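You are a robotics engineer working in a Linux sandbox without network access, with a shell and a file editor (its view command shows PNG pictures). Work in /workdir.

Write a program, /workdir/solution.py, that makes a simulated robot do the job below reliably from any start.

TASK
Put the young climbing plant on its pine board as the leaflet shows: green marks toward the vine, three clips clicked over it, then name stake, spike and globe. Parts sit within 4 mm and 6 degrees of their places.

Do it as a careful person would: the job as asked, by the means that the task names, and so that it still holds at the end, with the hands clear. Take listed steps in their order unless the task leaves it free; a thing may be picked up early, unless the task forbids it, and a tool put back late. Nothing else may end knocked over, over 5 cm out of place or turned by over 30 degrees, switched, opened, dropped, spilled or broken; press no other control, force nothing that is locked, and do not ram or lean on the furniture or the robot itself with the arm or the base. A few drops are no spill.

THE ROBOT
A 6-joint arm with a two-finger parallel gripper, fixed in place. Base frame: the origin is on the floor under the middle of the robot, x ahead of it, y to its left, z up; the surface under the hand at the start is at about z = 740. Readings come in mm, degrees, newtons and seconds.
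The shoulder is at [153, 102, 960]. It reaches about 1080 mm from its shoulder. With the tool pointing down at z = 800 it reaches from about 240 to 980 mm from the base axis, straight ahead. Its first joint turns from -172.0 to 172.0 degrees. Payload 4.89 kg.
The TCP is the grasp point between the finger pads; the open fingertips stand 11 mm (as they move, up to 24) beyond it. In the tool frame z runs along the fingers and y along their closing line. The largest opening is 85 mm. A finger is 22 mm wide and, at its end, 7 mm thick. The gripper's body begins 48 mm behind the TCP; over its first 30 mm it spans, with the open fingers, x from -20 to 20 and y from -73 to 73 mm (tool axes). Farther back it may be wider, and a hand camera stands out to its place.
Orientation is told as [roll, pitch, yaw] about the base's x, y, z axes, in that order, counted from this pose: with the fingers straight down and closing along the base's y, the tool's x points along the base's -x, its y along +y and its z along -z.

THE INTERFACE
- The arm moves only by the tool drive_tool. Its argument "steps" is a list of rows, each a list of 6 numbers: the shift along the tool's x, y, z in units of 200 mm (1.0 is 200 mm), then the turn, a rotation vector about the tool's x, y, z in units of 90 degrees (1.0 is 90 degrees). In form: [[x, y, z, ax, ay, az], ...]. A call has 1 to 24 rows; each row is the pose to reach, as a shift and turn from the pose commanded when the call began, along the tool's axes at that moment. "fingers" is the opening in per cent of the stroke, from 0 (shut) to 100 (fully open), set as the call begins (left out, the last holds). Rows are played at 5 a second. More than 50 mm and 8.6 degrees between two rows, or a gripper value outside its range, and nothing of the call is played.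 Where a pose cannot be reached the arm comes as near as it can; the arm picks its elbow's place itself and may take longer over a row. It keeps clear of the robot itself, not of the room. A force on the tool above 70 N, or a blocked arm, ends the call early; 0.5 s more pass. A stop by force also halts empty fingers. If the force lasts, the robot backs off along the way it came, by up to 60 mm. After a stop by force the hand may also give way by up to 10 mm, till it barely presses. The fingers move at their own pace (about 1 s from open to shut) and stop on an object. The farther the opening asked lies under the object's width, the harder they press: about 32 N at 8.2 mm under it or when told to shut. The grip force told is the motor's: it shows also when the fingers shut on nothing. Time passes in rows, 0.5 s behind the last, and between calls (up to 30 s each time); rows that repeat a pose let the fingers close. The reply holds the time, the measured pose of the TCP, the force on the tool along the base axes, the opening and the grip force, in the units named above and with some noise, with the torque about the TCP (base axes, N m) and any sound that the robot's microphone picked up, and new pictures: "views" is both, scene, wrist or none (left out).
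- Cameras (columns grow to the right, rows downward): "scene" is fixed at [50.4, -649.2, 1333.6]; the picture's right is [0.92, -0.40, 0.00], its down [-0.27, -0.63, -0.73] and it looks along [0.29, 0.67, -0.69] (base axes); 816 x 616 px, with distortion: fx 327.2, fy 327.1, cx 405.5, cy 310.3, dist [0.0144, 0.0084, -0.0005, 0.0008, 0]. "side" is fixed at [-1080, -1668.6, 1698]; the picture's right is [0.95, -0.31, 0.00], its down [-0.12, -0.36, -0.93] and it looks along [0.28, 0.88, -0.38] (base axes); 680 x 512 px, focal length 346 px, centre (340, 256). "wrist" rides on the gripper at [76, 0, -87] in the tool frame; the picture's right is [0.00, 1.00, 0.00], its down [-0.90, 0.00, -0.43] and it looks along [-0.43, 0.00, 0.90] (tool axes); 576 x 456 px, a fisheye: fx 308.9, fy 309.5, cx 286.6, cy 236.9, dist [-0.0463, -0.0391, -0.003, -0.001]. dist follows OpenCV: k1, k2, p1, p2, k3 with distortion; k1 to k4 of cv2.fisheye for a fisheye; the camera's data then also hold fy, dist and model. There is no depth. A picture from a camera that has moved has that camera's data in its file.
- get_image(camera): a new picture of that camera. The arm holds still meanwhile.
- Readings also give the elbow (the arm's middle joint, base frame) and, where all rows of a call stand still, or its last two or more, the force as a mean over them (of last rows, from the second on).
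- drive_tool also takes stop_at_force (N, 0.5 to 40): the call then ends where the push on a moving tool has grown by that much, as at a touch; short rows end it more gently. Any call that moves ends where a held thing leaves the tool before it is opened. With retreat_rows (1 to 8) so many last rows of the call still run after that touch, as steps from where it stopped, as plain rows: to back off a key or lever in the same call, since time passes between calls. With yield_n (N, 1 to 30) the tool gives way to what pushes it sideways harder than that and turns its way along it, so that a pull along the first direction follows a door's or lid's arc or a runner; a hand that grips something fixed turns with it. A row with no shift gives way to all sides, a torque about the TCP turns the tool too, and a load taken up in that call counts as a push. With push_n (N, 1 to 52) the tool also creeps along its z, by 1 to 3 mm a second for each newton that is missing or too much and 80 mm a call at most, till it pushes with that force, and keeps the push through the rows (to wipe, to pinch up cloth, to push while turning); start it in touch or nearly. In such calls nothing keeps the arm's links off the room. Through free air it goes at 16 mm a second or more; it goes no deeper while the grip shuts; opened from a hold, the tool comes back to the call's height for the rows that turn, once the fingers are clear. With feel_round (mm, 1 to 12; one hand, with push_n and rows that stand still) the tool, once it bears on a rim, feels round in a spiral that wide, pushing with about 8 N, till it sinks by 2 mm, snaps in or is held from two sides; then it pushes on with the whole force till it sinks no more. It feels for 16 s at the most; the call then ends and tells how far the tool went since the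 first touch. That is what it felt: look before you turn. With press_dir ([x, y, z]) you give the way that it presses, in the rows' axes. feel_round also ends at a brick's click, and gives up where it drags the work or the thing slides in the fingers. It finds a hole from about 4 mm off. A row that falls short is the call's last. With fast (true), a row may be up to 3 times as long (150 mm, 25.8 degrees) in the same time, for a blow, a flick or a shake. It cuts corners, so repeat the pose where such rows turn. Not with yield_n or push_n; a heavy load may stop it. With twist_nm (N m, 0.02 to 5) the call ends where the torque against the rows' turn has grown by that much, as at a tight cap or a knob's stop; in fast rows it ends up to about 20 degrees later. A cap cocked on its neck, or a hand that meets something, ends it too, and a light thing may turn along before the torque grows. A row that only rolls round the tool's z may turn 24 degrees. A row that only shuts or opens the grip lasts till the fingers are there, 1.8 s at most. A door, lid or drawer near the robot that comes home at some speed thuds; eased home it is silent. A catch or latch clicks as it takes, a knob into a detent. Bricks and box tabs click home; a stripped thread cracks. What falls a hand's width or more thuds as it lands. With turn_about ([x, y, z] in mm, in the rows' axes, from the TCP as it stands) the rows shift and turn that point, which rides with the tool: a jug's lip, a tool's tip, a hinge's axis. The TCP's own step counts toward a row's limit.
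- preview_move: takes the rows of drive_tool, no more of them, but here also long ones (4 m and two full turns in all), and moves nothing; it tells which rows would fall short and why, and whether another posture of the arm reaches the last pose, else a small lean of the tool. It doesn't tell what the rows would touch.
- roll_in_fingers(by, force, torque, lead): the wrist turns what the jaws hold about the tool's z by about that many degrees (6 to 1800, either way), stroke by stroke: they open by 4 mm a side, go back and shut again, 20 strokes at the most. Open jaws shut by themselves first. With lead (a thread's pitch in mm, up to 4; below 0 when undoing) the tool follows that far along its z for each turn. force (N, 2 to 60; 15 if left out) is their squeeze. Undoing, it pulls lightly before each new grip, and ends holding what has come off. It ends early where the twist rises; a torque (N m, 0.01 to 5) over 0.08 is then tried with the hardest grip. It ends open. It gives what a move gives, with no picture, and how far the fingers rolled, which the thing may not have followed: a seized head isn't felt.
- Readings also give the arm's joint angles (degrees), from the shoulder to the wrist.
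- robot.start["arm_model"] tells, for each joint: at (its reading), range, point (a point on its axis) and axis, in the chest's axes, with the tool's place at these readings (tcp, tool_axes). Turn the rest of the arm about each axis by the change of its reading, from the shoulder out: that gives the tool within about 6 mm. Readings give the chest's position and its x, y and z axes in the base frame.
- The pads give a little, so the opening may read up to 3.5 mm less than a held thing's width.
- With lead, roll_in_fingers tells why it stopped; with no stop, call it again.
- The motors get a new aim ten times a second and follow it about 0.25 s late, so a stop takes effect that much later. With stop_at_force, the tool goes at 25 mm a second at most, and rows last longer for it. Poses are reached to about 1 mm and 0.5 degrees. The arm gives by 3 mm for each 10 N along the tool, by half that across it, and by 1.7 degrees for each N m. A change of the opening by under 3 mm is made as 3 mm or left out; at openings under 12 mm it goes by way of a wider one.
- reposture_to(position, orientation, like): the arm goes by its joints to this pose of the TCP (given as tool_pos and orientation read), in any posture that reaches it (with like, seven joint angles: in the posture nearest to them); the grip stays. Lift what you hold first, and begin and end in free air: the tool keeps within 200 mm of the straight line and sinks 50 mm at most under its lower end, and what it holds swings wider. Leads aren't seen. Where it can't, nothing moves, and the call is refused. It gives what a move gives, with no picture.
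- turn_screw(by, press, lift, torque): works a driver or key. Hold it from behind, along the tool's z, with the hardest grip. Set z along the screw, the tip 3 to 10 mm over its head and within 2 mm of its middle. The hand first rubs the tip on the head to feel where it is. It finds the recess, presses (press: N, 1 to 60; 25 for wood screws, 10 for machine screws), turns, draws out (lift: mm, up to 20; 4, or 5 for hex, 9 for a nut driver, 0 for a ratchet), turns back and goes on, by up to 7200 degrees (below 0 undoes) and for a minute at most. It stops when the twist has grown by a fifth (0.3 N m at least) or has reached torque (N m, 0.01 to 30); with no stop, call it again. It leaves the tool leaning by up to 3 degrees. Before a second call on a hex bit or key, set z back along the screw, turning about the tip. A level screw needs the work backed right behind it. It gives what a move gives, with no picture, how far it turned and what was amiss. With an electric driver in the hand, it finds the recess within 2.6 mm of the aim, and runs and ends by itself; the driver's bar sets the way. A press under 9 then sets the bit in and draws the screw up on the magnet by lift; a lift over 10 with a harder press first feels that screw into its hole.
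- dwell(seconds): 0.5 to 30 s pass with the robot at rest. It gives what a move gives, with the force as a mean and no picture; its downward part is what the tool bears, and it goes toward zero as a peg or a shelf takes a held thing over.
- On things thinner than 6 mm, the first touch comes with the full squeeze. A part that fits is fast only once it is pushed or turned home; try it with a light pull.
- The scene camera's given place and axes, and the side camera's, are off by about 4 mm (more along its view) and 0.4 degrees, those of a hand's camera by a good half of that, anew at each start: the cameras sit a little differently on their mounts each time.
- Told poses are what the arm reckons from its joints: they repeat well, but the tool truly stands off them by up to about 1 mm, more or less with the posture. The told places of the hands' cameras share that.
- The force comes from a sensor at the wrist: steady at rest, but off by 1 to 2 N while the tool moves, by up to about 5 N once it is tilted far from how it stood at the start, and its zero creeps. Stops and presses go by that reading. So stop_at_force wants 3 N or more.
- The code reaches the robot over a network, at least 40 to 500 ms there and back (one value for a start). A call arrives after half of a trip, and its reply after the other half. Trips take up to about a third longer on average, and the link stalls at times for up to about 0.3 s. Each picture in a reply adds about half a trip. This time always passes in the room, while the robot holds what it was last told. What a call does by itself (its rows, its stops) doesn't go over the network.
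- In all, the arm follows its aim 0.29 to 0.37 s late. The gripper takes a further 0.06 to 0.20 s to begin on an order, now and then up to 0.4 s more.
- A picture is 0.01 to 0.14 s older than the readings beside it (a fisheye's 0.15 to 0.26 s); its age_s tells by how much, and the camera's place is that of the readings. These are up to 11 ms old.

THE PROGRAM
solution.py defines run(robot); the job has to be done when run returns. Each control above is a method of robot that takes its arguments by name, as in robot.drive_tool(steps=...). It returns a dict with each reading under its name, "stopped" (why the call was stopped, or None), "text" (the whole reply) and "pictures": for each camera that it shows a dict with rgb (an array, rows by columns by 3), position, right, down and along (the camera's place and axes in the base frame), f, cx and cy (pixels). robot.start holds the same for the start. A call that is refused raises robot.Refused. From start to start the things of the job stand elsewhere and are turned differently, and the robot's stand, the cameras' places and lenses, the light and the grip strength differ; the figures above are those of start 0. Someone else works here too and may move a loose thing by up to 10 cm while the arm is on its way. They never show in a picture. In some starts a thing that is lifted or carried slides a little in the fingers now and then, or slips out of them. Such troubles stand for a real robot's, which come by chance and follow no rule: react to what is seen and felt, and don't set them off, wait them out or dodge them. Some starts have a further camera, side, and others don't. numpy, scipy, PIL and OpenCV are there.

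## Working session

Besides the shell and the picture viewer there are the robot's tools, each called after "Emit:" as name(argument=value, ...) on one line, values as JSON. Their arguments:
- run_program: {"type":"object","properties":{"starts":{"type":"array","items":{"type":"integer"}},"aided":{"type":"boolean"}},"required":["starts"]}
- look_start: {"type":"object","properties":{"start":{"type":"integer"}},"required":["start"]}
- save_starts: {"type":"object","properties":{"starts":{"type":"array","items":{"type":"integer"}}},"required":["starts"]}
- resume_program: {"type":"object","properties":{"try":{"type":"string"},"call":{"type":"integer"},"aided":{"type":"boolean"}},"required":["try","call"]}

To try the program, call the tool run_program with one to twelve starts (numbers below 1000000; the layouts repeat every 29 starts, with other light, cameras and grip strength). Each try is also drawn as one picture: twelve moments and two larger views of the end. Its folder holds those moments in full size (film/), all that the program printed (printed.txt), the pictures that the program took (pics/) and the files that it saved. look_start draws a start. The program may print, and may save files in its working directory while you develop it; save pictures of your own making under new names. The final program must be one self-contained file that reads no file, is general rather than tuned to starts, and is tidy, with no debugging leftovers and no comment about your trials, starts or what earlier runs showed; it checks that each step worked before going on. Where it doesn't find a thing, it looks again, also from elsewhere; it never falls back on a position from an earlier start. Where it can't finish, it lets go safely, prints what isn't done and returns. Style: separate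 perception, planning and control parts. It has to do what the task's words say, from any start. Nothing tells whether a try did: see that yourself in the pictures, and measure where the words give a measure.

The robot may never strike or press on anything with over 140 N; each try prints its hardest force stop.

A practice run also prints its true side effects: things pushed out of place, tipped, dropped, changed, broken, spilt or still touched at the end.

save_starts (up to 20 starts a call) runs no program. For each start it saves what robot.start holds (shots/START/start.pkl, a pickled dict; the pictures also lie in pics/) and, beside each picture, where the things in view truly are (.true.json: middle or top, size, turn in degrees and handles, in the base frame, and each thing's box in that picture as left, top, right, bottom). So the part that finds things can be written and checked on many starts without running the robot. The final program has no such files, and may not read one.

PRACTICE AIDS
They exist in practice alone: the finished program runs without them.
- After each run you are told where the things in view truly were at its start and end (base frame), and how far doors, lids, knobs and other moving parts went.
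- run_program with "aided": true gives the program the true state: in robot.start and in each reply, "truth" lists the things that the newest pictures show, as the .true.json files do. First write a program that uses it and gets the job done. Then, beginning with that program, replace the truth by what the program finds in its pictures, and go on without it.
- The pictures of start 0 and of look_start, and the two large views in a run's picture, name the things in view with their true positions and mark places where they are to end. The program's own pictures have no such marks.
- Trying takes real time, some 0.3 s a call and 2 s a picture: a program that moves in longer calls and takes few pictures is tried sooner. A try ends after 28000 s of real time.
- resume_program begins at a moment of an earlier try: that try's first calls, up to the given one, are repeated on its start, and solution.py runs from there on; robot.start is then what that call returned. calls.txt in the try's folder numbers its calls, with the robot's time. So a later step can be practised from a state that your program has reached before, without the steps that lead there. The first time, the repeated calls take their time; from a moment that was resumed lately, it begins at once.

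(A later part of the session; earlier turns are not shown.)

```bash
cd /workdir && wc -l src/*.py && cat dev/mk.sh && cat src/00* 2>/dev/null; cat src/10_geometry.py src/20_parts.py
```

```text
  187 src/10_geometry.py
  135 src/20_parts.py
  277 src/30_vision.py
  137 src/35_search.py
  151 src/37_scene.py
  153 src/40_arm.py
  200 src/45_world.py
  281 src/50_plans.py
   88 src/60_control.py
  218 src/70_handling.py
  180 src/90_job.py
 2007 total
#!/bin/bash
# mk.sh [experiment]: dev/lib.py and solution.py from src/
cd /workdir; cat $(ls src/[0-8]*.py) dev/devlib.py > dev/lib.py
if [ -n "$1" ]; then cat dev/lib.py dev/$1.py > solution.py; else cat src/*.py > solution.py; fi
import copy
import functools
import itertools
import math

import cv2
import numpy as np
from scipy.spatial import ConvexHull, cKDTree
from scipy.spatial.transform import Rotation

# ======================================================================================
# Geometry (millimetres and degrees throughout)
# ======================================================================================

X, Y, Z = np.eye(3)
TOOL_DOWN = np.diag([-1.0, 1.0, -1.0])


def unit(v):
    v = np.asarray(v, float)
    return v / np.linalg.norm(v, axis=-1, keepdims=True)


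def wrap(angle):
    return (angle + 180.0) % 360.0 - 180.0


def heading(yaw):
    return np.array([math.cos(math.radians(yaw)), math.sin(math.radians(yaw)), 0.0])


def bearing(v):
    return math.degrees(math.atan2(v[1], v[0]))


def flat(v):
    return float(math.hypot(v[0], v[1]))


def rot_x(angle):
    c, s = math.cos(math.radians(angle)), math.sin(math.radians(angle))
    return np.array([[1, 0, 0], [0, c, -s], [0, s, c]])


def rot_y(angle):
    c, s = math.cos(math.radians(angle)), math.sin(math.radians(angle))
    return np.array([[c, 0, s], [0, 1, 0], [-s, 0, c]])


def rot_z(angle):
    c, s = math.cos(math.radians(angle)), math.sin(math.radians(angle))
    return np.array([[c, -s, 0], [s, c, 0], [0, 0, 1]])


def rot_vec(vector):
    return cv2.Rodrigues(np.radians(np.asarray(vector, float)))[0]


def vec_of(rotation):
    return Rotation.from_matrix(rotation).as_rotvec(degrees=True)


def tool_axes(yaw, lean=0.0, roll=0.0):
    """Fingers pointing down, leaned forward along yaw, then rolled about themselves."""
    return rot_z(yaw) @ rot_y(-lean) @ TOOL_DOWN @ rot_z(roll)


class Pose:
    """A rigid frame: origin p, axes as the columns of R."""

    def __init__(self, p=(0, 0, 0), R=None):
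        self.p = np.array(p, float)
        self.R = np.eye(3) if R is None else np.array(R, float)

    @staticmethod
    def upright(x, y, z, yaw=0.0):
        return Pose((x, y, z), rot_z(yaw))

    def __matmul__(self, other):
        return Pose(self.p + self.R @ other.p, self.R @ other.R)

    def __call__(self, points):
        return np.asarray(points, float) @ self.R.T + self.p

    def local(self, points):
        return (np.asarray(points, float) - self.p) @ self.R

    def inverse(self):
        return Pose(-self.R.T @ self.p, self.R.T)

    def shifted(self, by):
        return Pose(self.p + by, self.R)

    def backed(self, distance):
        """Drawn back along the frame's own z."""
        return self.shifted(-distance * self.R[:, 2])

    def nudged(self, six):
        """Shifted along and turned about the frame's own axes."""
        return self @ Pose(six[:3], rot_vec(six[3:]))

    def toward(self, other, share):
        turn = vec_of(self.R.T @ other.R)
        return Pose(self.p + share * (other.p - self.p), self.R @ rot_vec(share * turn))

    def gap_to(self, other):
        cosine = (np.trace(self.R.T @ other.R) - 1) / 2
        return float(np.linalg.norm(other.p - self.p)), math.degrees(math.acos(np.clip(cosine, -1, 1)))

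    @property
    def yaw(self):
        return bearing(self.R[:, 0])

    @property
    def tilt(self):
        return math.degrees(math.acos(np.clip(self.R[2, 2], -1, 1)))


def spaced(corners, step):
    """Points along a polyline, at most `step` apart."""
    corners = np.asarray(corners, float)
    runs = [np.linspace(a, b, max(1, math.ceil(np.linalg.norm(b - a) / step)), endpoint=False)
            for a, b in zip(corners, corners[1:])]
    return np.vstack(runs + [corners[-1:]])


def box_points(low, high, step):
    axes = [np.linspace(a, b, math.ceil((b - a) / step) + 1) for a, b in zip(low, high)]
    return np.stack(np.meshgrid(*axes), axis=-1).reshape(-1, 3)


def ring_points(radius, z, count, centre=(0, 0)):
    turn = np.linspace(0, 2 * np.pi, count, endpoint=False)
    return np.column_stack([centre[0] + radius * np.cos(turn), centre[1] + radius * np.sin(turn), np.full(count, float(z))])


def extruded(outline, low, high, axis=2):
    """The corners of a convex outline drawn out along an axis."""
    return np.vstack([np.insert(np.array(outline, float), axis, level, axis=1) for level in (low, high)])


def turned(profile, count=24):
    """The corners of a convex body of revolution about z, from (radius, z) pairs."""
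    return np.vstack([ring_points(radius, z, count) for radius, z in profile])


def rod(a, b, radius):
    """The corners of a round rod."""
    along = unit(np.subtract(b, a))
    side = unit(np.cross(along, Y if abs(along[1]) < 0.8 else X))
    ring = ring_points(radius, 0, 10) @ np.array([side, np.cross(along, side), along])
    return np.vstack([ring + a, ring + b])


def skin(pieces, step):
    """Points about `step` apart on the faces of convex pieces."""
    points = []
    for piece in pieces:
        for a, b, c in piece[ConvexHull(piece).simplices]:
            count = math.ceil(1.5 * max(np.linalg.norm(a - b), np.linalg.norm(a - c), np.linalg.norm(b - c)) / step)
            u, v = np.triu_indices(count + 1)
            points.append(a + np.outer(u, b - a) / count + np.outer(count - v, c - a) / count)
    points = np.vstack(list(pieces) + points)
    return points[np.unique(np.round(points / step), axis=0, return_index=True)[1]]


class Blob:
    """An obstacle: points that each stand for a small ball."""

    def __init__(self, points, radius):
        self.points = np.asarray(points, float)
        self.radius = np.broadcast_to(np.asarray(radius, float), len(self.points))
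        self.centre = (self.points.min(axis=0) + self.points.max(axis=0)) / 2
        self.reach = np.linalg.norm(self.points - self.centre, axis=1).max() + self.radius.max()
        self._tree = None

    def placed(self, pose):
        return Blob(pose(self.points), self.radius)

    def joined(self, other):
        return Blob(np.vstack([self.points, other.points]), np.r_[self.radius, other.radius])

    def distance(self, points):
        if self._tree is None:
            self._tree = cKDTree(self.points)
        gap, index = self._tree.query(points)
        return gap - self.radius[index]


# ======================================================================================
# The kit: shapes of its parts, and where each belongs
# ======================================================================================
# Mat: origin in the middle of its top, x away from the robot; it carries wooden holders.
# Pot: origin under its middle, x from the round hole toward the board's slot.
# Board: origin at its tip, z toward its top, green marks on the -x face.
# Plant: origin under the root plug, the vine on the +x side.
# Clip: origin in its middle, the tab on the -x side, the arms toward +x.
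# Stake, spike, globe: origin at the tip, z up; the stake's plate faces -x.

MAT_TOP, MAT_THICK, MAT_HALF = 749.0, 9.0, (160.0, 420.0)
POT_RIM, POT_RADIUS, SOIL = 125.0, 77.0, 109.0
NOTCHES = (145.0, 215.0, 285.0)
BOARD_IN_POT = Pose((30, 0, 30))
PLANT_IN_POT = Pose((-16, 0, 62))
STAKE_IN_POT = Pose((-30, 47.2, 75))
SPIKE_IN_POT = Pose((-28.6, -47.2, 55))
GLOBE_IN_SPIKE = Pose((0, 0, 40))
STAKE_IN_HOLDER = Pose((-91, -350, 4))
CLIP_HOME = -13.0
CLIPS = ("clip 1", "clip 2", "clip 3")
PARTS = ("pot", "board", "plant") + CLIPS + ("stake", "spike", "globe")

VINE = [(10, 0, 50), (24.5, 0, 70), (35, 0, 84), (36.3, 0, 104), (36.3, 0, 200), (36, 0, 285)]
STALKS = [[(30, 0, 80), (31, 10, 91), (33, 22, 104), (34, 34, 114), (36, 48, 125)],
          [(36, 0, 218), (36, 10, 226), (35, 21, 235), (33, 32, 240), (33, 44, 244)],
          [(36, 0, 285), (34, 6, 297), (32, 13, 305), (31, 21, 312)],
          [(30, 0, 80), (31, -10, 91), (32, -20, 101), (36, -30, 109), (41, -41, 116)],
          [(36, 0, 148), (35, -10, 158), (34, -21, 170), (33, -32, 179), (34, -49, 190)],
          [(36, 0, 285), (35, -8, 291), (34, -18, 299), (33, -27, 304), (32, -40, 308)]]
# Each leaf: base, tip, reach of its upper half, reach of its lower half, bow of its midrib.
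LEAVES = [[(36, 48, 127), (19, 120, 78), (-3, 16, 22), (-25.5, -14, -17), (2, 0, 3)],
          [(33, 44, 244), (19, 127, 181), (-6, 20, 25), (-31.5, -16, -17.5), (2, 0, 6)],
          [(30.5, 21.5, 312.5), (22, 67.5, 335), (-1, -6.5, 13.5), (-15, 3.5, -11.5), (0, -4.5, 0)],
          [(41, -40, 117.5), (36, -109, 79), (-2, -14.5, 22.5), (-25, 7, -15), (2, -1, 5)],
          [(34.5, -49.5, 191), (23, -128, 140), (-6, -13, 26), (-31, 15, -22), (2.5, 0, 5)],
          [(32, -40, 308), (20, -117, 260), (-2, -14.5, 26.5), (-28, 15.5, -18), (0, 0, 4.5)]]


def kind_of(name):
    return name.split()[0]


def leaf_lines(leaf, count=11):
    """The midrib and the two edges of a leaf."""
    base, tip, upper, lower, bow = np.array(leaf, float)
    s = np.linspace(0, 1, count)[:, None]
    width = np.abs(np.sin(np.pi * s ** 0.8)) ** 0.9
    midrib = base + s * (tip - base) + 4 * s * (1 - s) * bow
    return midrib, midrib + width * upper, midrib + width * lower


def leaf_points(leaf):
    midrib, upper, lower = leaf_lines(leaf, 19)
    return np.vstack([spaced(rib, 6.0) for rib in zip(upper, midrib, lower)])


def board_pieces():
    levels = [(0, 7), (16, 15)]
    for notch in NOTCHES:
        levels += [(notch - 8.75, 15), (notch - 8.75, 13), (notch + 8.75, 13), (notch + 8.75, 15)]
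    levels += [(400, 15)]
    pieces = []
    for low, high in zip(levels, levels[1:]):
        if high[0] > low[0]:
            cuts = spaced([low, high], 32.0)
            pieces += [extruded([(-u, a), (u, a), (v, b), (-v, b)], -6, 6, 0) for (a, u), (b, v) in zip(cuts, cuts[1:])]
    return pieces


def clip_pieces():
    half = [[(-7, 6), (-7, 12), (-2.5, 16.6), (-0.5, 16.6), (-0.5, 9.3), (-3.5, 6)],
            [(-0.5, 9.3), (-0.5, 16.6), (6.3, 16.6), (6.3, 9.3)],
            [(6.3, 13.3), (6.3, 16.6), (21, 16.6), (21, 13.3)]]
    outlines = [[(-21, -6), (-21, 6), (-3.5, 6), (-3.5, -6)]] + half + [np.array(outline) * (1, -1) for outline in half]
    return [extruded(outline, -7, 7) for outline in outlines]


def leaf_pieces(leaf):
    midrib, upper, lower = leaf_lines(leaf, 7)
    return [np.vstack([midrib, edge, midrib + (0.3, 0, 0.3)]) for edge in (upper, lower)]


def pot_walls():
    profile = [(75, 0, SOIL), (76, 0, SOIL), (72.5, 0, POT_RIM - 2), (72.5, 0, POT_RIM), (POT_RADIUS, 0, POT_RIM)]
    ribs = [np.array(profile) @ rot_z(yaw).T for yaw in range(0, 361, 15)]
    return [turned([(60, 0), (72, SOIL)])] + [np.vstack(pair) for pair in zip(ribs, ribs[1:])]


def patch(x, y, half_x, half_y, z, height=0.05):
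    """A flat rectangle, such as the mouth of a slot, or a block."""
    return extruded([(x + u * half_x, y + v * half_y) for u in (-1, 1) for v in (-1, 1)], z, z + height)


def disc(x, y, radius, z):
    return turned([(radius, z), (radius, z + 0.05)], 24 + int(radius) // 2) + (x, y, 0)


def coloured(colour, pieces):
    return [(colour, piece) for piece in pieces]


PLUG = turned([(22.5, 0), (25.5, 50)])
BALL = turned([(24 * math.sin(a), 72 - 24 * math.cos(a)) for a in np.radians(np.arange(7.5, 180, 15))])
MARKS = [extruded([(u * 12, notch + v * 5.75) for u in (-1, 1) for v in (-1, 1)], -6.05, -6, 0)
         for notch in NOTCHES]
HOLES = [patch(30.1, 0, 6.7, 15.7, SOIL), disc(-16.1, 0, 26.5, SOIL),
         patch(-30, 47.2, 3.75, 7.75, SOIL), disc(-28.6, -47.2, 12.65, SOIL)]
HOLDERS = [patch(-110, 90, 24, 6, 0, 12), patch(-110, 330, 24, 6, 0, 12), patch(-91, -350, 12, 17, 0, 22),
           turned([(31.5, 0), (31.5, 20)]) + (31, 251, 0), turned([(17, 0), (17, 34)]) + (40, -190, 0),
           turned([(14.5, 0), (14.5, 30)]) + (40, -291, 0)]
PIECES = {
    "holders": coloured("wood", HOLDERS),
    "mat": [("grey", patch(0, 0, *MAT_HALF, -0.05))],
    "pot": coloured("hole", HOLES) + [("soil", disc(0, 0, 73.5, SOIL))] + coloured("wall", pot_walls()),
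    "board": coloured("pale", board_pieces()) + coloured("green", MARKS),
    "plant": ([("dark", PLUG)] + coloured("green", [rod(a, b, 2.8) for a, b in zip(VINE, VINE[1:])])
              + coloured("leaf", [piece for leaf in LEAVES for piece in leaf_pieces(leaf)])),
    "clip": coloured("green", clip_pieces()),
    "stake": coloured("pale", [extruded([(-2, 0), (2, 0), (6, 5), (6, 60), (-6, 60), (-6, 5)], -1, 1, 0),
                               extruded([(-23, 60), (23, 60), (23, 88), (-23, 88)], -1, 1, 0)]),
    "spike": coloured("clay", [turned([(4, 0), (11.2, 54)]), turned([(14.8, 54), (14.8, 78)])]),
    "globe": coloured("blue", [turned([(4.5, 0), (6.3, 3), (6.5, 50)]), BALL]),
}

BLOBS = {name: Blob(skin([piece for _, piece in PIECES[name]], 4.5), 0.5) for name in ("clip", "stake", "spike", "globe")}
BLOBS["board"] = Blob(skin(board_pieces(), 7.0), 1.0)
BLOBS["pot"] = (Blob(skin([turned([(60, 0), (72, SOIL)])], 11.0), 1.0)
                .joined(Blob(turned([(74, POT_RIM - 9), (75, POT_RIM - 2)], 80), 2.0)))
BLOBS["plant"] = (Blob(skin([PLUG], 7.0), 0.5).joined(Blob(spaced(VINE, 4.0), 3.2))
                  .joined(Blob(np.vstack([spaced(stalk, 4.0) for stalk in STALKS]), 2.0))
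                  .joined(Blob(np.vstack([leaf_points(leaf) for leaf in LEAVES]), 0.0)))
HOLDER_BLOBS = [Blob(skin([holder], 6.0), 1.0) for holder in HOLDERS]
```

```bash
cd /workdir && cat src/40_arm.py src/45_world.py
```

```text
# ======================================================================================
# Planning: the arm's kinematics and the hand's shape
# ======================================================================================

class Kinematics:
    """Closed-form kinematics of the arm in its elbow-up posture."""

    UPPER, FORE, SIDE, WRIST, TOOL = 425.0, 392.1, 134.0, 100.0, 242.1
    LOW = np.array([-160.0, -80.0, 9.0, -55.0, 10.0, -170.0])
    HIGH = np.array([160.0, 100.0, 157.0, 268.0, 162.0, 170.0])

    def __init__(self, start):
        self.hub = np.array(start["chest position"], float) + start["arm_model"]["point"][0]

    def joints(self, pose):
        """The joint angles for a pose of the TCP, or None where it is out of reach."""
        along = pose.R[:, 2]
        wrist = pose.p - self.TOOL * along - self.hub
        if flat(wrist) < self.SIDE + 40:
            return None
        q1 = bearing(wrist) - math.degrees(math.asin(self.SIDE / flat(wrist)))
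        out, left = heading(q1), heading(q1 + 90)
        q5 = math.degrees(math.acos(np.clip(along @ left, -1, 1)))
        pitch = math.atan2(-(along @ out), -along[2])
        r = wrist @ out - self.WRIST * math.cos(pitch)
        h = wrist[2] + self.WRIST * math.sin(pitch)
        cosine = (r * r + h * h - self.UPPER ** 2 - self.FORE ** 2) / (2 * self.UPPER * self.FORE)
        if abs(cosine) > 1:
            return None
        q3 = math.acos(cosine)
        q2 = math.atan2(r, h) - math.atan2(self.FORE * math.sin(q3), self.UPPER + self.FORE * cosine)
        pivot = out * math.cos(pitch) - Z * math.sin(pitch)
        q6 = math.atan2(pose.R[:, 0] @ np.cross(pivot, along), -(pose.R[:, 0] @ pivot))
        q = np.array([q1, math.degrees(q2), math.degrees(q3), math.degrees(q2 + q3 - pitch), q5, math.degrees(q6)])
        return q if np.all(q >= self.LOW) and np.all(q <= self.HIGH) else None

    def _chain(self, q):
        out, left = heading(q[0]), heading(q[0] + 90)
        q2, q3, q4, q5 = np.radians(q[1:5])
        elbow = self.hub + self.UPPER * (out * math.sin(q2) + Z * math.cos(q2))
        fore = elbow + self.FORE * (out * math.sin(q2 + q3) + Z * math.cos(q2 + q3))
        pitch = q2 + q3 - q4
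        pivot = out * math.cos(pitch) - Z * math.sin(pitch)
        along = -math.sin(q5) * (out * math.sin(pitch) + Z * math.cos(pitch)) + math.cos(q5) * left
        return left, elbow, fore, pivot, along, fore + self.SIDE * left + self.WRIST * pivot

    def pose(self, q):
        _, _, _, pivot, along, wrist = self._chain(q)
        q6 = math.radians(q[5])
        x = -pivot * math.cos(q6) + np.cross(pivot, along) * math.sin(q6)
        return Pose(wrist + self.TOOL * along, np.column_stack([x, np.cross(along, x), along]))

    def links(self, q):
        """Capsules (end, end, radius) round the links, from the base to the flange."""
        left, elbow, fore, pivot, along, wrist = self._chain(q)
        knuckle = fore + self.SIDE * left
        return [(self.hub - 260 * Z, self.hub + 20 * Z, 85.0),
                (self.hub + 138 * left, elbow + 138 * left, 65.0),
                (elbow + 7 * left, fore + 7 * left, 50.0),
                (fore - 15 * left, knuckle, 46.0),
                (knuckle - 25 * pivot, wrist, 46.0),
                (wrist - 25 * along, wrist + 75 * along, 45.0)]


class Prism:
    """A convex outline in a plane of the tool frame, drawn out to both sides of that plane."""

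    def __init__(self, outline, across, half):
        outline = cv2.convexHull(np.array(outline, np.float32))[:, 0].astype(float)
        plane = [axis for axis in range(3) if axis != across]
        edges = np.roll(outline, -1, axis=0) - outline
        normals = unit(np.column_stack([edges[:, 1], -edges[:, 0]]))
        self.normals = np.zeros((len(outline), 3))
        self.normals[:, plane] = normals
        self.offsets = np.sum(normals * outline, axis=1)
        self.across, self.half = across, half
        self.corners = np.zeros((2, len(outline), 3))
        self.corners[:, :, plane] = outline
        self.corners[:, :, across] = [[-half], [half]]
        self.corners = self.corners.reshape(-1, 3)

    def distance(self, points):
        """How far points lie outside, never overrated."""
        beside = (points @ self.normals.T - self.offsets).max(axis=1)
        above = np.abs(points[:, self.across]) - self.half
        return np.where((beside > 0) & (above > 0), np.hypot(beside, above), np.maximum(beside, above))


def round_bar(a, b, radius):
    """The outline of a flat link with round ends."""
    turn = np.radians(np.arange(0, 360, 45) + 22.5)
    ring = 1.04 * radius * np.column_stack([np.cos(turn), np.sin(turn)])
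    return np.vstack([ring + a, ring + b])


class Hand:
    """The gripper and its camera as convex pieces in the tool frame, for one opening."""

    _known = {}

    def __init__(self, opening):
        half = opening / 2
        swing = math.asin((half - 5.7) / 57.5)
        self.tip = self.tip_at(opening)
        knuckle = np.array([half + 7.5, self.tip - 44.5])
        outer = knuckle + (18.0, -6.5)
        drive = math.radians(39.8 - 7.4) - swing
        crank = np.array([30.6 + 31.8 * math.cos(drive), -83.5 + 31.8 * math.sin(drive)])
        pad = [(half, self.tip), (half + 8, self.tip), (half + 14, self.tip - 7),
               (half + 14, self.tip - 38), (half, self.tip - 38)]
        finger = [(np.vstack([round_bar(knuckle, outer, 6.5), [(half + 8, self.tip - 16), (half + 14, self.tip - 16)]]), 13.5),
                  (round_bar(knuckle, (13.2, -77.5), 6.5), 19.5),
                  (round_bar(outer, crank, 7.0), 13.5),
                  (round_bar(crank, (30.6, -83.5), 7.0), 9.0)]
        self.pads = [Prism(np.array(pad) * (side, 1), 0, 11.0) for side in (-1, 1)]
        self.rest = [Prism(outline * (side, 1), 0, width) for outline, width in finger for side in (-1, 1)]
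        self.rest += [Prism([(-20, -50), (20, -50), (43, -78), (43, -100), (-43, -100), (-43, -78)], 0, 20.0),
                      Prism([(-20, -72), (20, -72), (38, -100), (38, -150), (-38, -150), (-38, -100)], 1, 27.0),
                      Prism([(-20, -72), (20, -72), (38, -100), (38, -150), (-38, -150), (-38, -100)], 0, 27.0),
                      Prism([(-57, -79), (-28, -79), (-28, -126), (-57, -126)], 1, 20.0),
                      Prism([(64, -95), (89, -81), (100, -104), (75, -118)], 1, 16.0),
                      Prism([(36, -117), (72, -101), (76, -111), (36, -128)], 1, 7.0)]
        self.camera = self.rest[-2]
        self.pad_corners = np.vstack([piece.corners for piece in self.pads])
        self.corners = np.vstack([piece.corners for piece in self.pads + self.rest])
        self.tips = skin([piece.corners for piece in self.pads], 5.0)
        self.in_view = [piece.corners for piece in self.pads + self.rest[:-2]]

    def shape(self):
        return Shape(coloured("hand", self.in_view))

    @staticmethod
    def tip_at(opening):
        """How far the fingertips stand beyond the TCP."""
        return -33.2 + math.sqrt(57.5 ** 2 - (opening / 2 - 5.7) ** 2)

    @classmethod
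    def at(cls, opening):
        key = int(round(np.clip(opening, 0, 85)))
        if key not in cls._known:
            cls._known[key] = cls(key)
        return cls._known[key]

    def distance(self, points):
        return np.min([piece.distance(points) for piece in self.pads + self.rest], axis=0)


def segment_distance(points, a, b):
    share = np.clip((points - a) @ (b - a) / ((b - a) @ (b - a)), 0, 1)
    return np.linalg.norm(points - a - share[:, None] * (b - a), axis=1)


# ======================================================================================
# Planning: obstacles and paths
# ======================================================================================

STAND = (Blob(box_points((-95, -215, 780), (135, 120, 780), 25.0), 22.0)
         .joined(Blob(spaced([(-88, -177, 800), (-88, -177, 1540)], 25.0), 32.0))
         .joined(Blob(box_points((-60, -230, 1530), (20, -150, 1530), 40.0), 70.0)))
BLIND_FLOOR = 1110.0
UNSEEN_FLOORS = {"plant": BLIND_FLOOR, "pot": 890.0, "globe": 855.0, "spike": 840.0}


class Planner:
    """Knows the obstacles, measures the room round the arm and finds paths."""

    FAR = 60.0

    def __init__(self, kinematics):
        self.kin = kinematics
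        self.things = {"stand": STAND}
        self.floor = BLIND_FLOOR
        self.mat = None
        self.load = None
        self.random = np.random.default_rng(0)

    def learn(self, scene):
        """Takes its obstacles and its load from the scene; keeps high while a tall part is unaccounted for."""
        self.mat = scene.mat
        self.things = {name: BLOBS[kind_of(name)].placed(pose) for name, pose in scene.poses.items()}
        self.things["stand"] = STAND
        if scene.mat is not None:
            self.things.update({f"holder {k}": blob.placed(scene.mat) for k, blob in enumerate(HOLDER_BLOBS)})
        self.load = scene.held and BLOBS[kind_of(scene.held)].placed(scene.hold)
        known = set(scene.poses) | {scene.held}
        self.floor = max([MAT_TOP] + [floor for name, floor in UNSEEN_FLOORS.items() if name not in known])

    def supposing(self, load=None, **things):
        """A planner with another load, and with things added or, where given as None, taken away."""
        other = copy.copy(self)
        other.load = load
        other.things = {name: blob for name, blob in {**self.things, **things}.items() if blob is not None}
        return other

    def room(self, pose, opening, ignore=(), q=None):
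        """The least gap between arm, hand or load and anything else; hand and load may touch what is ignored."""
        q = self.kin.joints(pose) if q is None else q
        if q is None:
            return -math.inf
        hand, links = Hand.at(opening), self.kin.links(q)
        corners = pose(hand.corners)
        load = None if self.load is None else self.load.placed(pose)
        least = min(self.FAR, self._room_from_self(links, corners, load))
        least = min(least, min(min(a[2], b[2]) - radius for a, b, radius in links[2:]) - self.floor)
        ends = np.array([end for a, b, _ in links[2:] for end in (a, b)])
        least = min(least, self._room_from_back(ends) - 50, self._room_from_back(corners))
        if load is not None:
            least = min(least, self._room_from_back(load.points))
        if "floor" not in ignore:
            least = min(least, corners[len(hand.pad_corners):, 2].min() - self.floor, self._height(pose(hand.tips)))
            if load is not None:
                least = min(least, self._height(load.points))
        middle = pose((15, 0, -70))
        for name, thing in self.things.items():
            for a, b, radius in links[1:]:
                if segment_distance(thing.centre[None], a, b)[0] < thing.reach + radius + least:
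                    least = min(least, (segment_distance(thing.points, a, b) - thing.radius).min() - radius)
            if name in ignore:
                continue
            if np.linalg.norm(thing.centre - middle) < thing.reach + 115 + least:
                near = np.linalg.norm(thing.points - middle, axis=1) < 115 + least + thing.radius
                if near.any():
                    least = min(least, (hand.distance(pose.local(thing.points[near])) - thing.radius[near]).min())
            if load is not None and np.linalg.norm(thing.centre - load.centre) < thing.reach + load.reach + least:
                least = min(least, (thing.distance(load.points) - load.radius).min())
        return least

    def _height(self, points):
        """How far the lowest of some points is above the mat, or above the bench beside it."""
        if self.floor > MAT_TOP or points[:, 2].min() > MAT_TOP + self.FAR:
            return points[:, 2].min() - self.floor
        local = self.mat.local(points)
        return (local[:, 2] + np.clip((np.abs(local[:, :2]) - MAT_HALF).max(axis=1) - 2, 0, MAT_THICK)).min()

    def _room_from_back(self, points):
        """The gap to the strip behind the mat, where the leaflet stands, and to the wall and its shelf."""
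        if self.mat is None:
            return math.inf
        depth, _, height = self.mat.local(points).T
        leaflet = np.maximum(0.81 * (200 - depth) + 0.58 * height, height - 280)
        shelf = np.maximum(250 - depth, 700 - height)
        return min(leaflet.min(), shelf.min(), 440 - depth.max())

    @staticmethod
    def _room_from_self(links, corners, load):
        """The gap from hand, wrist and load to the base and the long links."""
        wrist = np.array([links[5][0], links[5][1], links[4][0]])
        gaps = [segment_distance(corners, a, b).min() - radius for a, b, radius in links[:3]]
        gaps += [segment_distance(wrist, a, b).min() - radius - 46 for a, b, radius in links[:2]]
        if load is not None:
            gaps += [(segment_distance(load.points, a, b) - load.radius).min() - radius for a, b, radius in links[:5]]
        return min(gaps) + 10

    def room_along(self, poses, opening, ignore=(), enough=-math.inf):
        """The least room on straight lines through the poses; gives up once it is under `enough`."""
        least = math.inf
        for a, b in zip(poses, poses[1:]):
            shift, turn = a.gap_to(b)
            count = max(1, math.ceil(shift / 6), math.ceil(turn / 3))
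            for k in range(count + 1):
                least = min(least, self.room(a.toward(b, k / count), opening, ignore))
                if least < enough:
                    return least
        return least

    def path(self, start, goal, opening, margin=22.0):
        """Poses from start to goal that keep clear of everything, each with its room, or None."""
        qa, qb = self.kin.joints(start), self.kin.joints(goal)
        if qa is None or qb is None:
            return None
        ends = [(pose, self.room(pose, opening)) for pose in (start, goal)]

        def clear(q):
            pose = self.kin.pose(q)
            wanted = min([margin] + [0.8 * room - 1 + 0.1 * np.linalg.norm(pose.p - end.p) for end, room in ends])
            return self.room(pose, opening, q=q) >= wanted and pose.R[2, 2] < 0.3

        def free(a, b):
            count = self._steps(a, b, 14.0)
            order = sorted(range(1, count + 1), key=lambda k: -(k & -k))
            return all(clear(a + (b - a) * k / count) for k in order)

        corners = [qa, qb] if free(qa, qb) else self._detour(qa, qb, clear, free)
        if corners is None:
            return None
        dense = []
        for a, b in zip(corners, corners[1:]):
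            count = self._steps(a, b, 5.0)
            dense += [a + (b - a) * k / count for k in range(1, count + 1)]
        return self._paced(start, dense, opening)

    def _steps(self, a, b, length):
        sweep = np.abs(b - a) @ (13.0, 12.0, 9.0, 5.0, 4.5, 2.0)
        shift, turn = self.kin.pose(a).gap_to(self.kin.pose(b))
        return max(1, math.ceil(max(0.35 * sweep, shift + 2.5 * turn) / length))

    def _detour(self, qa, qb, clear, free):
        """Grows a tree from each end till they meet, then cuts corners."""
        trees = [[(qa, None)], [(qb, None)]]
        weights = np.array([3.0, 3.0, 2.0, 1.0, 1.0, 0.5])

        def trace(tree, index):
            return [] if index is None else trace(tree, tree[index][1]) + [tree[index][0]]

        for attempt in range(1500):
            spread = np.array([12.0, 14.0, 16.0, 20.0, 20.0, 20.0]) * (0.4 + attempt / 250)
            side = attempt % 2
            share = self.random.random() ** 2
            q = qa + (qb - qa) * (1 - share if side else share) + spread * self.random.normal(size=6)
            if np.any(q < self.kin.LOW) or np.any(q > self.kin.HIGH) or not clear(q):
                continue
            links = []
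            for tree in trees:
                nearest = sorted(range(len(tree)), key=lambda k: np.linalg.norm((tree[k][0] - q) * weights))
                links.append(next((k for k in nearest[:2] if free(tree[k][0], q)), None))
            if None not in links:
                corners = trace(trees[0], links[0]) + [q] + trace(trees[1], links[1])[::-1]
                return self._shortened(corners, free)
            for tree, link in zip(trees, links):
                if link is not None:
                    tree.append((q, link))
        return None

    @staticmethod
    def _shortened(corners, free):
        for _ in range(3):
            k = 1
            while k < len(corners) - 1:
                before, after = corners[k - 1], corners[k + 1]
                pulled = 0.6 * corners[k] + 0.2 * (before + after)
                if free(before, after):
                    del corners[k]
                    continue
                if free(before, pulled) and free(pulled, after):
                    corners[k] = pulled
                k += 1
        return corners

    def _paced(self, start, dense, opening):
        """Thins a dense path out to rows: long ones in the open, short ones near things."""
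        rows, last, previous = [], start, None
        for q in dense:
            pose = self.kin.pose(q)
            pace = np.clip(self.room(pose, opening, q=q) / 45, 0.3, 1.0)
            shift, turn = last.gap_to(pose)
            if previous is not None and (shift > 45 * pace or turn > 8 * pace):
                rows.append(previous)
                last = previous
            previous = pose
        return rows + [previous]
```

```bash
cd /workdir && cat src/50_plans.py
```

```text
# ======================================================================================
# Planning: grasps, ways into the pot, and viewpoints
# ======================================================================================

CAMERA_PLACE, CAMERA_AIM = np.array([76.0, 0.0, -87.0]), unit([-0.43, 0.0, 0.903])


class Grasp:
    """The tool's pose in a part's frame, the openings that go with it, and where the approach begins."""

    def __init__(self, point, over, axes, width, spread, shut=0.0, approach=None):
        self.pose = Pose(point, axes).backed(Hand.tip_at(width) - over)
        self.width, self.spread, self.shut = width, spread, shut
        self.standoff = self.pose.backed(62) if approach is None else self.pose.shifted(approach)


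def stake_grasp(yaw, lean):
    """The stake by the edges of its plate."""
    width = 46 * math.cos(math.radians(yaw))
    return Grasp((0, 0, 77), 7, tool_axes(yaw, lean), width, 59, width - 6)


def tab_grasp(lean, roll=0.0):
    """The clip by its tab, the pads as deep as the bench and the clip's shoulders allow."""
    sine, cosine = math.sin(math.radians(abs(lean))), math.cos(math.radians(lean))
    height = -5.7 + 11 * sine
    if lean > 0:
        back = min(11 * cosine, (7 - height) * cosine / sine)
    else:
        back = 11 * cosine + 12.7 * sine / cosine
    return Grasp((-7.8 - back, 0, height), 0, tool_axes(0, lean, roll), 12.0, 26)


def shoulder_grasp(lean, roll, bank):
    """The clip across its arms."""
    height = -5.0 + 11 * math.sin(math.radians(abs(lean))) + 20 * math.sin(math.radians(abs(bank)))
    return Grasp((5, 0, height), 0, rot_x(bank) @ tool_axes(0, lean, roll), 33.2, 46, 27)


GRASPS = {
    "board": [Grasp((depth, 0, level), over, tool_axes(0, 45), 29.9, 50, approach=approach)
              for depth, level, over in ((0, 170, 9.5), (0, 185, 9.5), (-2.5, 175, 0)) for approach in (None, (-55, 0, 0))],
    "plant": [Grasp((22, 0, 66.5), 5.2, tool_axes(0, lean), 6.0, 24, approach=approach)
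              for approach in ((-60, 0, 40), (-38, 0, 30)) for lean in (45, 38, 30)],
    "clip": [tab_grasp(lean) for lean in (45, 38, 52, 30)],
    "stake": [stake_grasp(yaw, lean) for yaw in (0, 10, -10) for lean in (55, 45, 65)],
    "spike": [Grasp((0, 0, 72), over, tool_axes(0, lean), 29.4, 48, 24) for over in (7, 4) for lean in (45, 35)],
    "globe": [Grasp((0, 0, 72), 10, tool_axes(0, lean), 47.6, 66, 43) for lean in (62, 70, 52)],
}
# Grasps that only serve to move a clip to a place where it can be taken properly.
SHIFTING_GRASPS = ([shoulder_grasp(lean, roll, 0) for lean in (0, 20, -20) for roll in (0, 180)]
                   + [tab_grasp(lean, roll) for lean in (0, 20, -20, 35) for roll in (0, 180)]
                   + [shoulder_grasp(lean, roll, bank) for bank in (0, 12, -12) for lean in (40, -40, 0) for roll in (0, 180)])
ROUND = ("spike", "globe")
# How else a part may be taken to stand: round ones turned at will, the stake tipped within the play of its holder.
STANCES = {name: [Pose(R=rot_z(spin)) for spin in range(0, 360, 15)] for name in ROUND}
STANCES["stake"] = [Pose((0, 0, 12), rot_x(bank)) @ Pose((0, 0, -12)) for bank in (0, -6, 6)]


def at(x, y, z, pitch=0.0):
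    return Pose((x, y, z), rot_y(pitch))


def slanted(x, y, yaw):
    """A clip's pose beside its seat, from where the tip of its left arm is on the board."""
    return Pose((x - CLIP_HOME, y, 0), rot_z(yaw)) @ Pose((-21, 13.3, 0))


class Entry:
    """A part's way to its seat, as poses in the seat's frame, and the hand's way out."""

    def __init__(self, outside, inside, release, retreat=None, push=4.5):
        self.outside, self.inside, self.release, self.retreat, self.push = outside, inside, release, retreat, push

    def way_out(self, tool, seat):
        return tool.backed(62) if self.retreat is None else tool.shifted(seat.R @ self.retreat)


ENTRIES = {
    "board": Entry([at(0, 0, 125), at(0, 0, 88)], [at(0, 0, 70), at(0, 0, -4)], 50),
    "plant": Entry([at(-50, 0, 85), at(-2, 0, 58)], [at(-1, 0, 15), at(0, 0, -3)], 20),
    "clip": Entry([slanted(-48, -13.3, 0), slanted(-20, -13.3, 0)],
                  [slanted(*step) for step in ((-12, -15.5, 12), (-3.2, -15.5, 12), (-3.2, -11.5, 12), (-3.2, -11.5, 6),
                                               (-3.2, -11.8, 0), (0, -13.3, 0), (6.7, -13.3, 0), (10, -13.3, 0))],
                  26, (-45, 0, 0)),
    "stake": Entry([at(-35, 0, 62), at(0, 0, 59), at(0, 0, 40)], [at(0, 0, 26), at(-1.2, 0, 12, -2.0), at(-1.2, 0, -4, -2.6)], 53),
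    "spike": Entry([at(-35, 0, 82), at(0, 0, 79), at(0, 0, 60)], [at(0, 0, 40), at(0, 0, 13)], 38),
    "globe": Entry([at(-45, 0, 73), at(-25, 0, 46, -12), at(0, 0, 43, -12)], [at(1, 0, 30, -10), at(0, 0, 24), at(0, 0, -4)], 56),
}
STOWING = Entry([at(-30, 0, 65), at(0, 0, 42)], [at(0, 0, 20), at(0, 0, -8)], 58)
HOLDER_SEATS = {"spike": Pose((40, -190, 4)), "globe": Pose((40, -291, 4))}


class Pinch:
    """The tool's pose, in a clip's frame, in which the fingers span the clip's tab and the board's back."""

    def __init__(self, offset, axes, width, standoff):
        self.pose, self.width = Pose(np.add(offset, (-21, 0, 0)), tool_axes(*axes)), width
        self.spread, self.standoff = width + 10, self.pose.backed(standoff)


PINCHES = {"clip 1": Pinch((30.2, 7.2, 6.3), (-124, 56.5, -33.5), 52.2, 80),
           "clip 2": Pinch((29.3, 7.8, 0.8), (-116, 91, 22), 53.4, 55),
           "clip 3": Pinch((30.2, 2.9, 3.2), (-127.5, 73, -26), 53.8, 80)}


def seat_of(name, poses):
    """Where a part belongs, given the pot and what is in it so far."""
    pot = poses["pot"]
    if name in CLIPS:
        return poses["board"] @ Pose((CLIP_HOME, 0, NOTCHES[CLIPS.index(name)]))
    if name in ROUND:
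        seat = Pose(poses["spike"](GLOBE_IN_SPIKE.p) if name == "globe" else pot(SPIKE_IN_POT.p), pot.R)
        return seat @ Pose(R=rot_z(-21))
    return pot @ {"board": BOARD_IN_POT, "plant": PLANT_IN_POT, "stake": STAKE_IN_POT}[name]


def misfit(name, poses):
    """How far a part's middle is from its place, and by how much it is turned."""
    seat, pose, centre = seat_of(name, poses), poses[name], SHAPES[kind_of(name)].centre
    turn = (seat.inverse() @ pose).tilt if name in ROUND else seat.gap_to(pose)[1]
    return float(np.linalg.norm(seat(centre) - pose(centre))), turn


def pinch_pose(name, poses):
    """The tool's pose for squeezing a clip that sits loosely in its notch."""
    seat = seat_of(name, poses)
    tab = seat.local(poses[name]((-21, 0, 0))) + (21, 0, 0)
    return seat @ Pose(np.clip(tab, (-4, -1, -2), (0, 1, 1))) @ PINCHES[name].pose


def finished(pot):
    """The poses of all parts once the job is done."""
    poses = {"pot": pot}
    for name in PARTS[1:]:
        poses[name] = seat_of(name, poses)
    return poses


def entry_room(planner, name, seat, grasp):
    """The arm's room while it seats a part; the hand's place among the potted parts is known to be free."""
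    entry = ENTRIES[kind_of(name)]
    tools = [seat @ pose @ grasp.pose for pose in entry.outside + entry.inside[-1:]]
    tools.append(entry.way_out(tools[-1], seat))
    return min(planner.room(tool, entry.release, PARTS) for tool in tools)


def assembly_room(planner, pot):
    """The arm's least room over the whole job for a pose of the pot."""
    poses = finished(pot)
    built = planner.supposing(**{name: BLOBS[name].placed(poses[name]) for name in PARTS[:3]})
    least = math.inf
    for name in PARTS[1:]:
        least = min(least, entry_room(built, name, poses[name], GRASPS[kind_of(name)][0]))
        if name in PINCHES:
            pinch = PINCHES[name]
            least = min([least] + [built.room(poses[name] @ pose, pinch.spread, PARTS) for pose in (pinch.pose, pinch.standoff)])
        if least < 0:
            break
    return least


def best_pot_yaw(planner, pot):
    """The heading of the pot that lies deepest within those at which the whole job can be reached, and its merit."""
    yaws = bearing(pot.p) + np.arange(56, 132, 3.0)
    rooms = np.clip([assembly_room(planner, Pose.upright(*pot.p, yaw)) for yaw in yaws], -10, 25)
    merit = np.convolve(np.pad(rooms, 3, constant_values=-10), np.array([1, 2, 3, 4, 3, 2, 1]) / 16, "valid")
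    best = np.argmax(merit - np.abs(wrap(yaws - pot.yaw)) / 50)
    return float(yaws[best]), float(min(merit[best], rooms[best]))


def best_pot_pose(planner, pot):
    """A pose of the pot at which the whole job can be reached, shifted from the present one only where need be."""
    others = planner.supposing(BLOBS["pot"], pot=None)
    inward = heading(bearing(pot.p)) * np.sign(730 - flat(pot.p))
    best = (-math.inf, pot)
    for shift in [0 * Z] + [reach * rot_z(swing) @ inward for reach in (35, 70, 105) for swing in (0, 45, -45)]:
        way = [BLOBS["pot"].placed(pot.shifted(share * shift)).points for share in (0.5, 1)]
        on_mat = np.all(np.abs(planner.mat.local(pot.p + shift)[:2]) < np.subtract(MAT_HALF, 55))
        if not shift.any() or on_mat and min(thing.distance(np.vstack(way)).min() for thing in others.things.values()) > 6:
            yaw, merit = best_pot_yaw(planner, pot.shifted(shift))
            best = max(best, (merit, Pose.upright(*pot.p + shift, yaw)), key=lambda option: option[0])
            if merit > 5:
                break
    return best[1]


RIM_SPREAD = 28.0


def rim_stroke(planner, pot, goal):
    """Tool poses that move the pot by its rim, as far toward a goal as one stroke can."""
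    shift, turn = pot.gap_to(goal)
    count = max(2, math.ceil(turn / 4), math.ceil(shift / 6))
    stations = [pot.toward(goal, k / count) for k in range(count + 1)]
    best = ((1, 0), None)
    for side, first in itertools.product((90, -90), range(0, 360, 15)):
        grasp = Pose(R=rot_z(first)) @ Pose((75, 0, 136), tool_axes(side))
        stroke, least, roll = [], math.inf, None
        for k in range(count + 1):
            tool = stations[k] @ grasp
            q = planner.kin.joints(tool)
            if q is None or roll is not None and abs(q[5] - roll) > 30:
                break
            if k % 3 == 0 or k == count:
                room = min(planner.room(pose, RIM_SPREAD, ["pot"]) for pose in (tool, tool.backed(55)))
                if room < 20:
                    break
                least = min(least, room)
            stroke, roll = stroke + [tool], q[5]
        best = max(best, ((len(stroke), least), stroke), key=lambda option: option[0])
    return best[1]


def pick_room(planner, name, part, grasp, ignore=()):
    """The room while the hand closes in on a part and lifts it; the fingertips may come close to the bench."""
    tool, others = part @ grasp.pose, planner.supposing(**{name: None})
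    if min(others.room(tool, opening, ignore) for opening in (grasp.width, grasp.spread)) < 0.2:
        return -math.inf
    way = [part @ grasp.standoff, tool, tool.shifted(50 * Z)]
    camera = tool(Hand.at(grasp.spread).camera.corners)[:, 2].min() - MAT_TOP
    return min(camera, others.room_along(way, grasp.spread, ["floor", *ignore], enough=1.0))


def pick_options(planner, name, part, grasps, ignore=()):
    """Ways to take a part, best first: its stance, the grasp, and the room that they leave."""
    options = []
    for (rank, grasp), stance in itertools.product(enumerate(grasps), STANCES.get(name, [Pose()])):
        room = pick_room(planner, name, part @ stance, grasp, ignore)
        if room > 2.0:
            q = planner.kin.joints(part @ stance @ grasp.standoff)
            ease = min(np.minimum(q - planner.kin.LOW, planner.kin.HIGH - q).min(), 30)
            merit = min(room, 12) + ease / 15 - abs(q[5]) / 120 - 0.6 * rank - 0.4 * stance.tilt
            options.append((merit, stance, grasp, room))
    return [option[1:] for option in sorted(options, key=lambda option: -option[0])]


def blocker(planner, name, part, loose):
    """A loose part without which this one could be taken."""
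    grasps = GRASPS[kind_of(name)] + (SHIFTING_GRASPS if name in CLIPS else [])
    for other in sorted(loose, key=lambda other: np.linalg.norm(planner.things[other].centre - part.p))[:3]:
        if pick_options(planner.supposing(**{other: None}), name, part, grasps):
            return other
    return None


def free_spots(planner, name, hold):
    """Poses on the mat where a held clip can be laid down and then taken by its tab."""
    spots = planner.mat(box_points((-110, -370, 7), (110, 370, 7), 37.0))
    clear = np.min([thing.distance(spots) for thing in planner.things.values()], axis=0)
    empty = planner.supposing()
    for index in np.argsort(np.abs(np.hypot(*spots.T[:2]) - 600) / 8 - np.minimum(clear, 90)):
        for turn in (0, 30, -30, 60, -60, 90, -90):
            spot = Pose.upright(*spots[index], bearing(spots[index]) + turn)
            tool = spot @ hold.inverse()
            if (clear[index] > 45 and pick_room(empty, name, spot, GRASPS["clip"][0]) > 14
                    and min(empty.room(pose, 46, ["floor"]) for pose in (tool, tool.shifted(60 * Z), tool.backed(50))) > 14):
                yield spot


def holder_seats(planner, name, hold):
    """Poses in which a held spike or globe can be stood in its holder."""
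    empty = planner.supposing()
    seat = planner.mat @ HOLDER_SEATS[name]
    for turn in (0, 20, -20, 45, -45, 70, -70):
        spun = Pose.upright(*seat.p, bearing(seat.p) + turn)
        tools = [spun @ pose @ hold.inverse() for pose in STOWING.outside + [Pose()]]
        if empty.room_along(tools + [tools[-1].backed(62)], STOWING.release, enough=6) > 6:
            yield spun


def viewpoints(planner, target, distance, yaw, lean, opening):
    """Free tool poses from which the camera faces a point, the nearest to the wished one first."""
    changes = itertools.product((1.0, 1.2, 1.45, 1.8), (0, 20, -20, 45, -45), (0, 12, 24, 36, 50, -15))
    for scale, swing, tilt in sorted(changes, key=lambda c: 70 * (c[0] - 1) + 0.5 * abs(c[1]) + abs(c[2])):
        axes = tool_axes(yaw + swing, lean + tilt)
        pose = Pose(target - axes @ (scale * distance * CAMERA_AIM + CAMERA_PLACE), axes)
        if planner.room(pose, opening) > 20:
            yield pose
```

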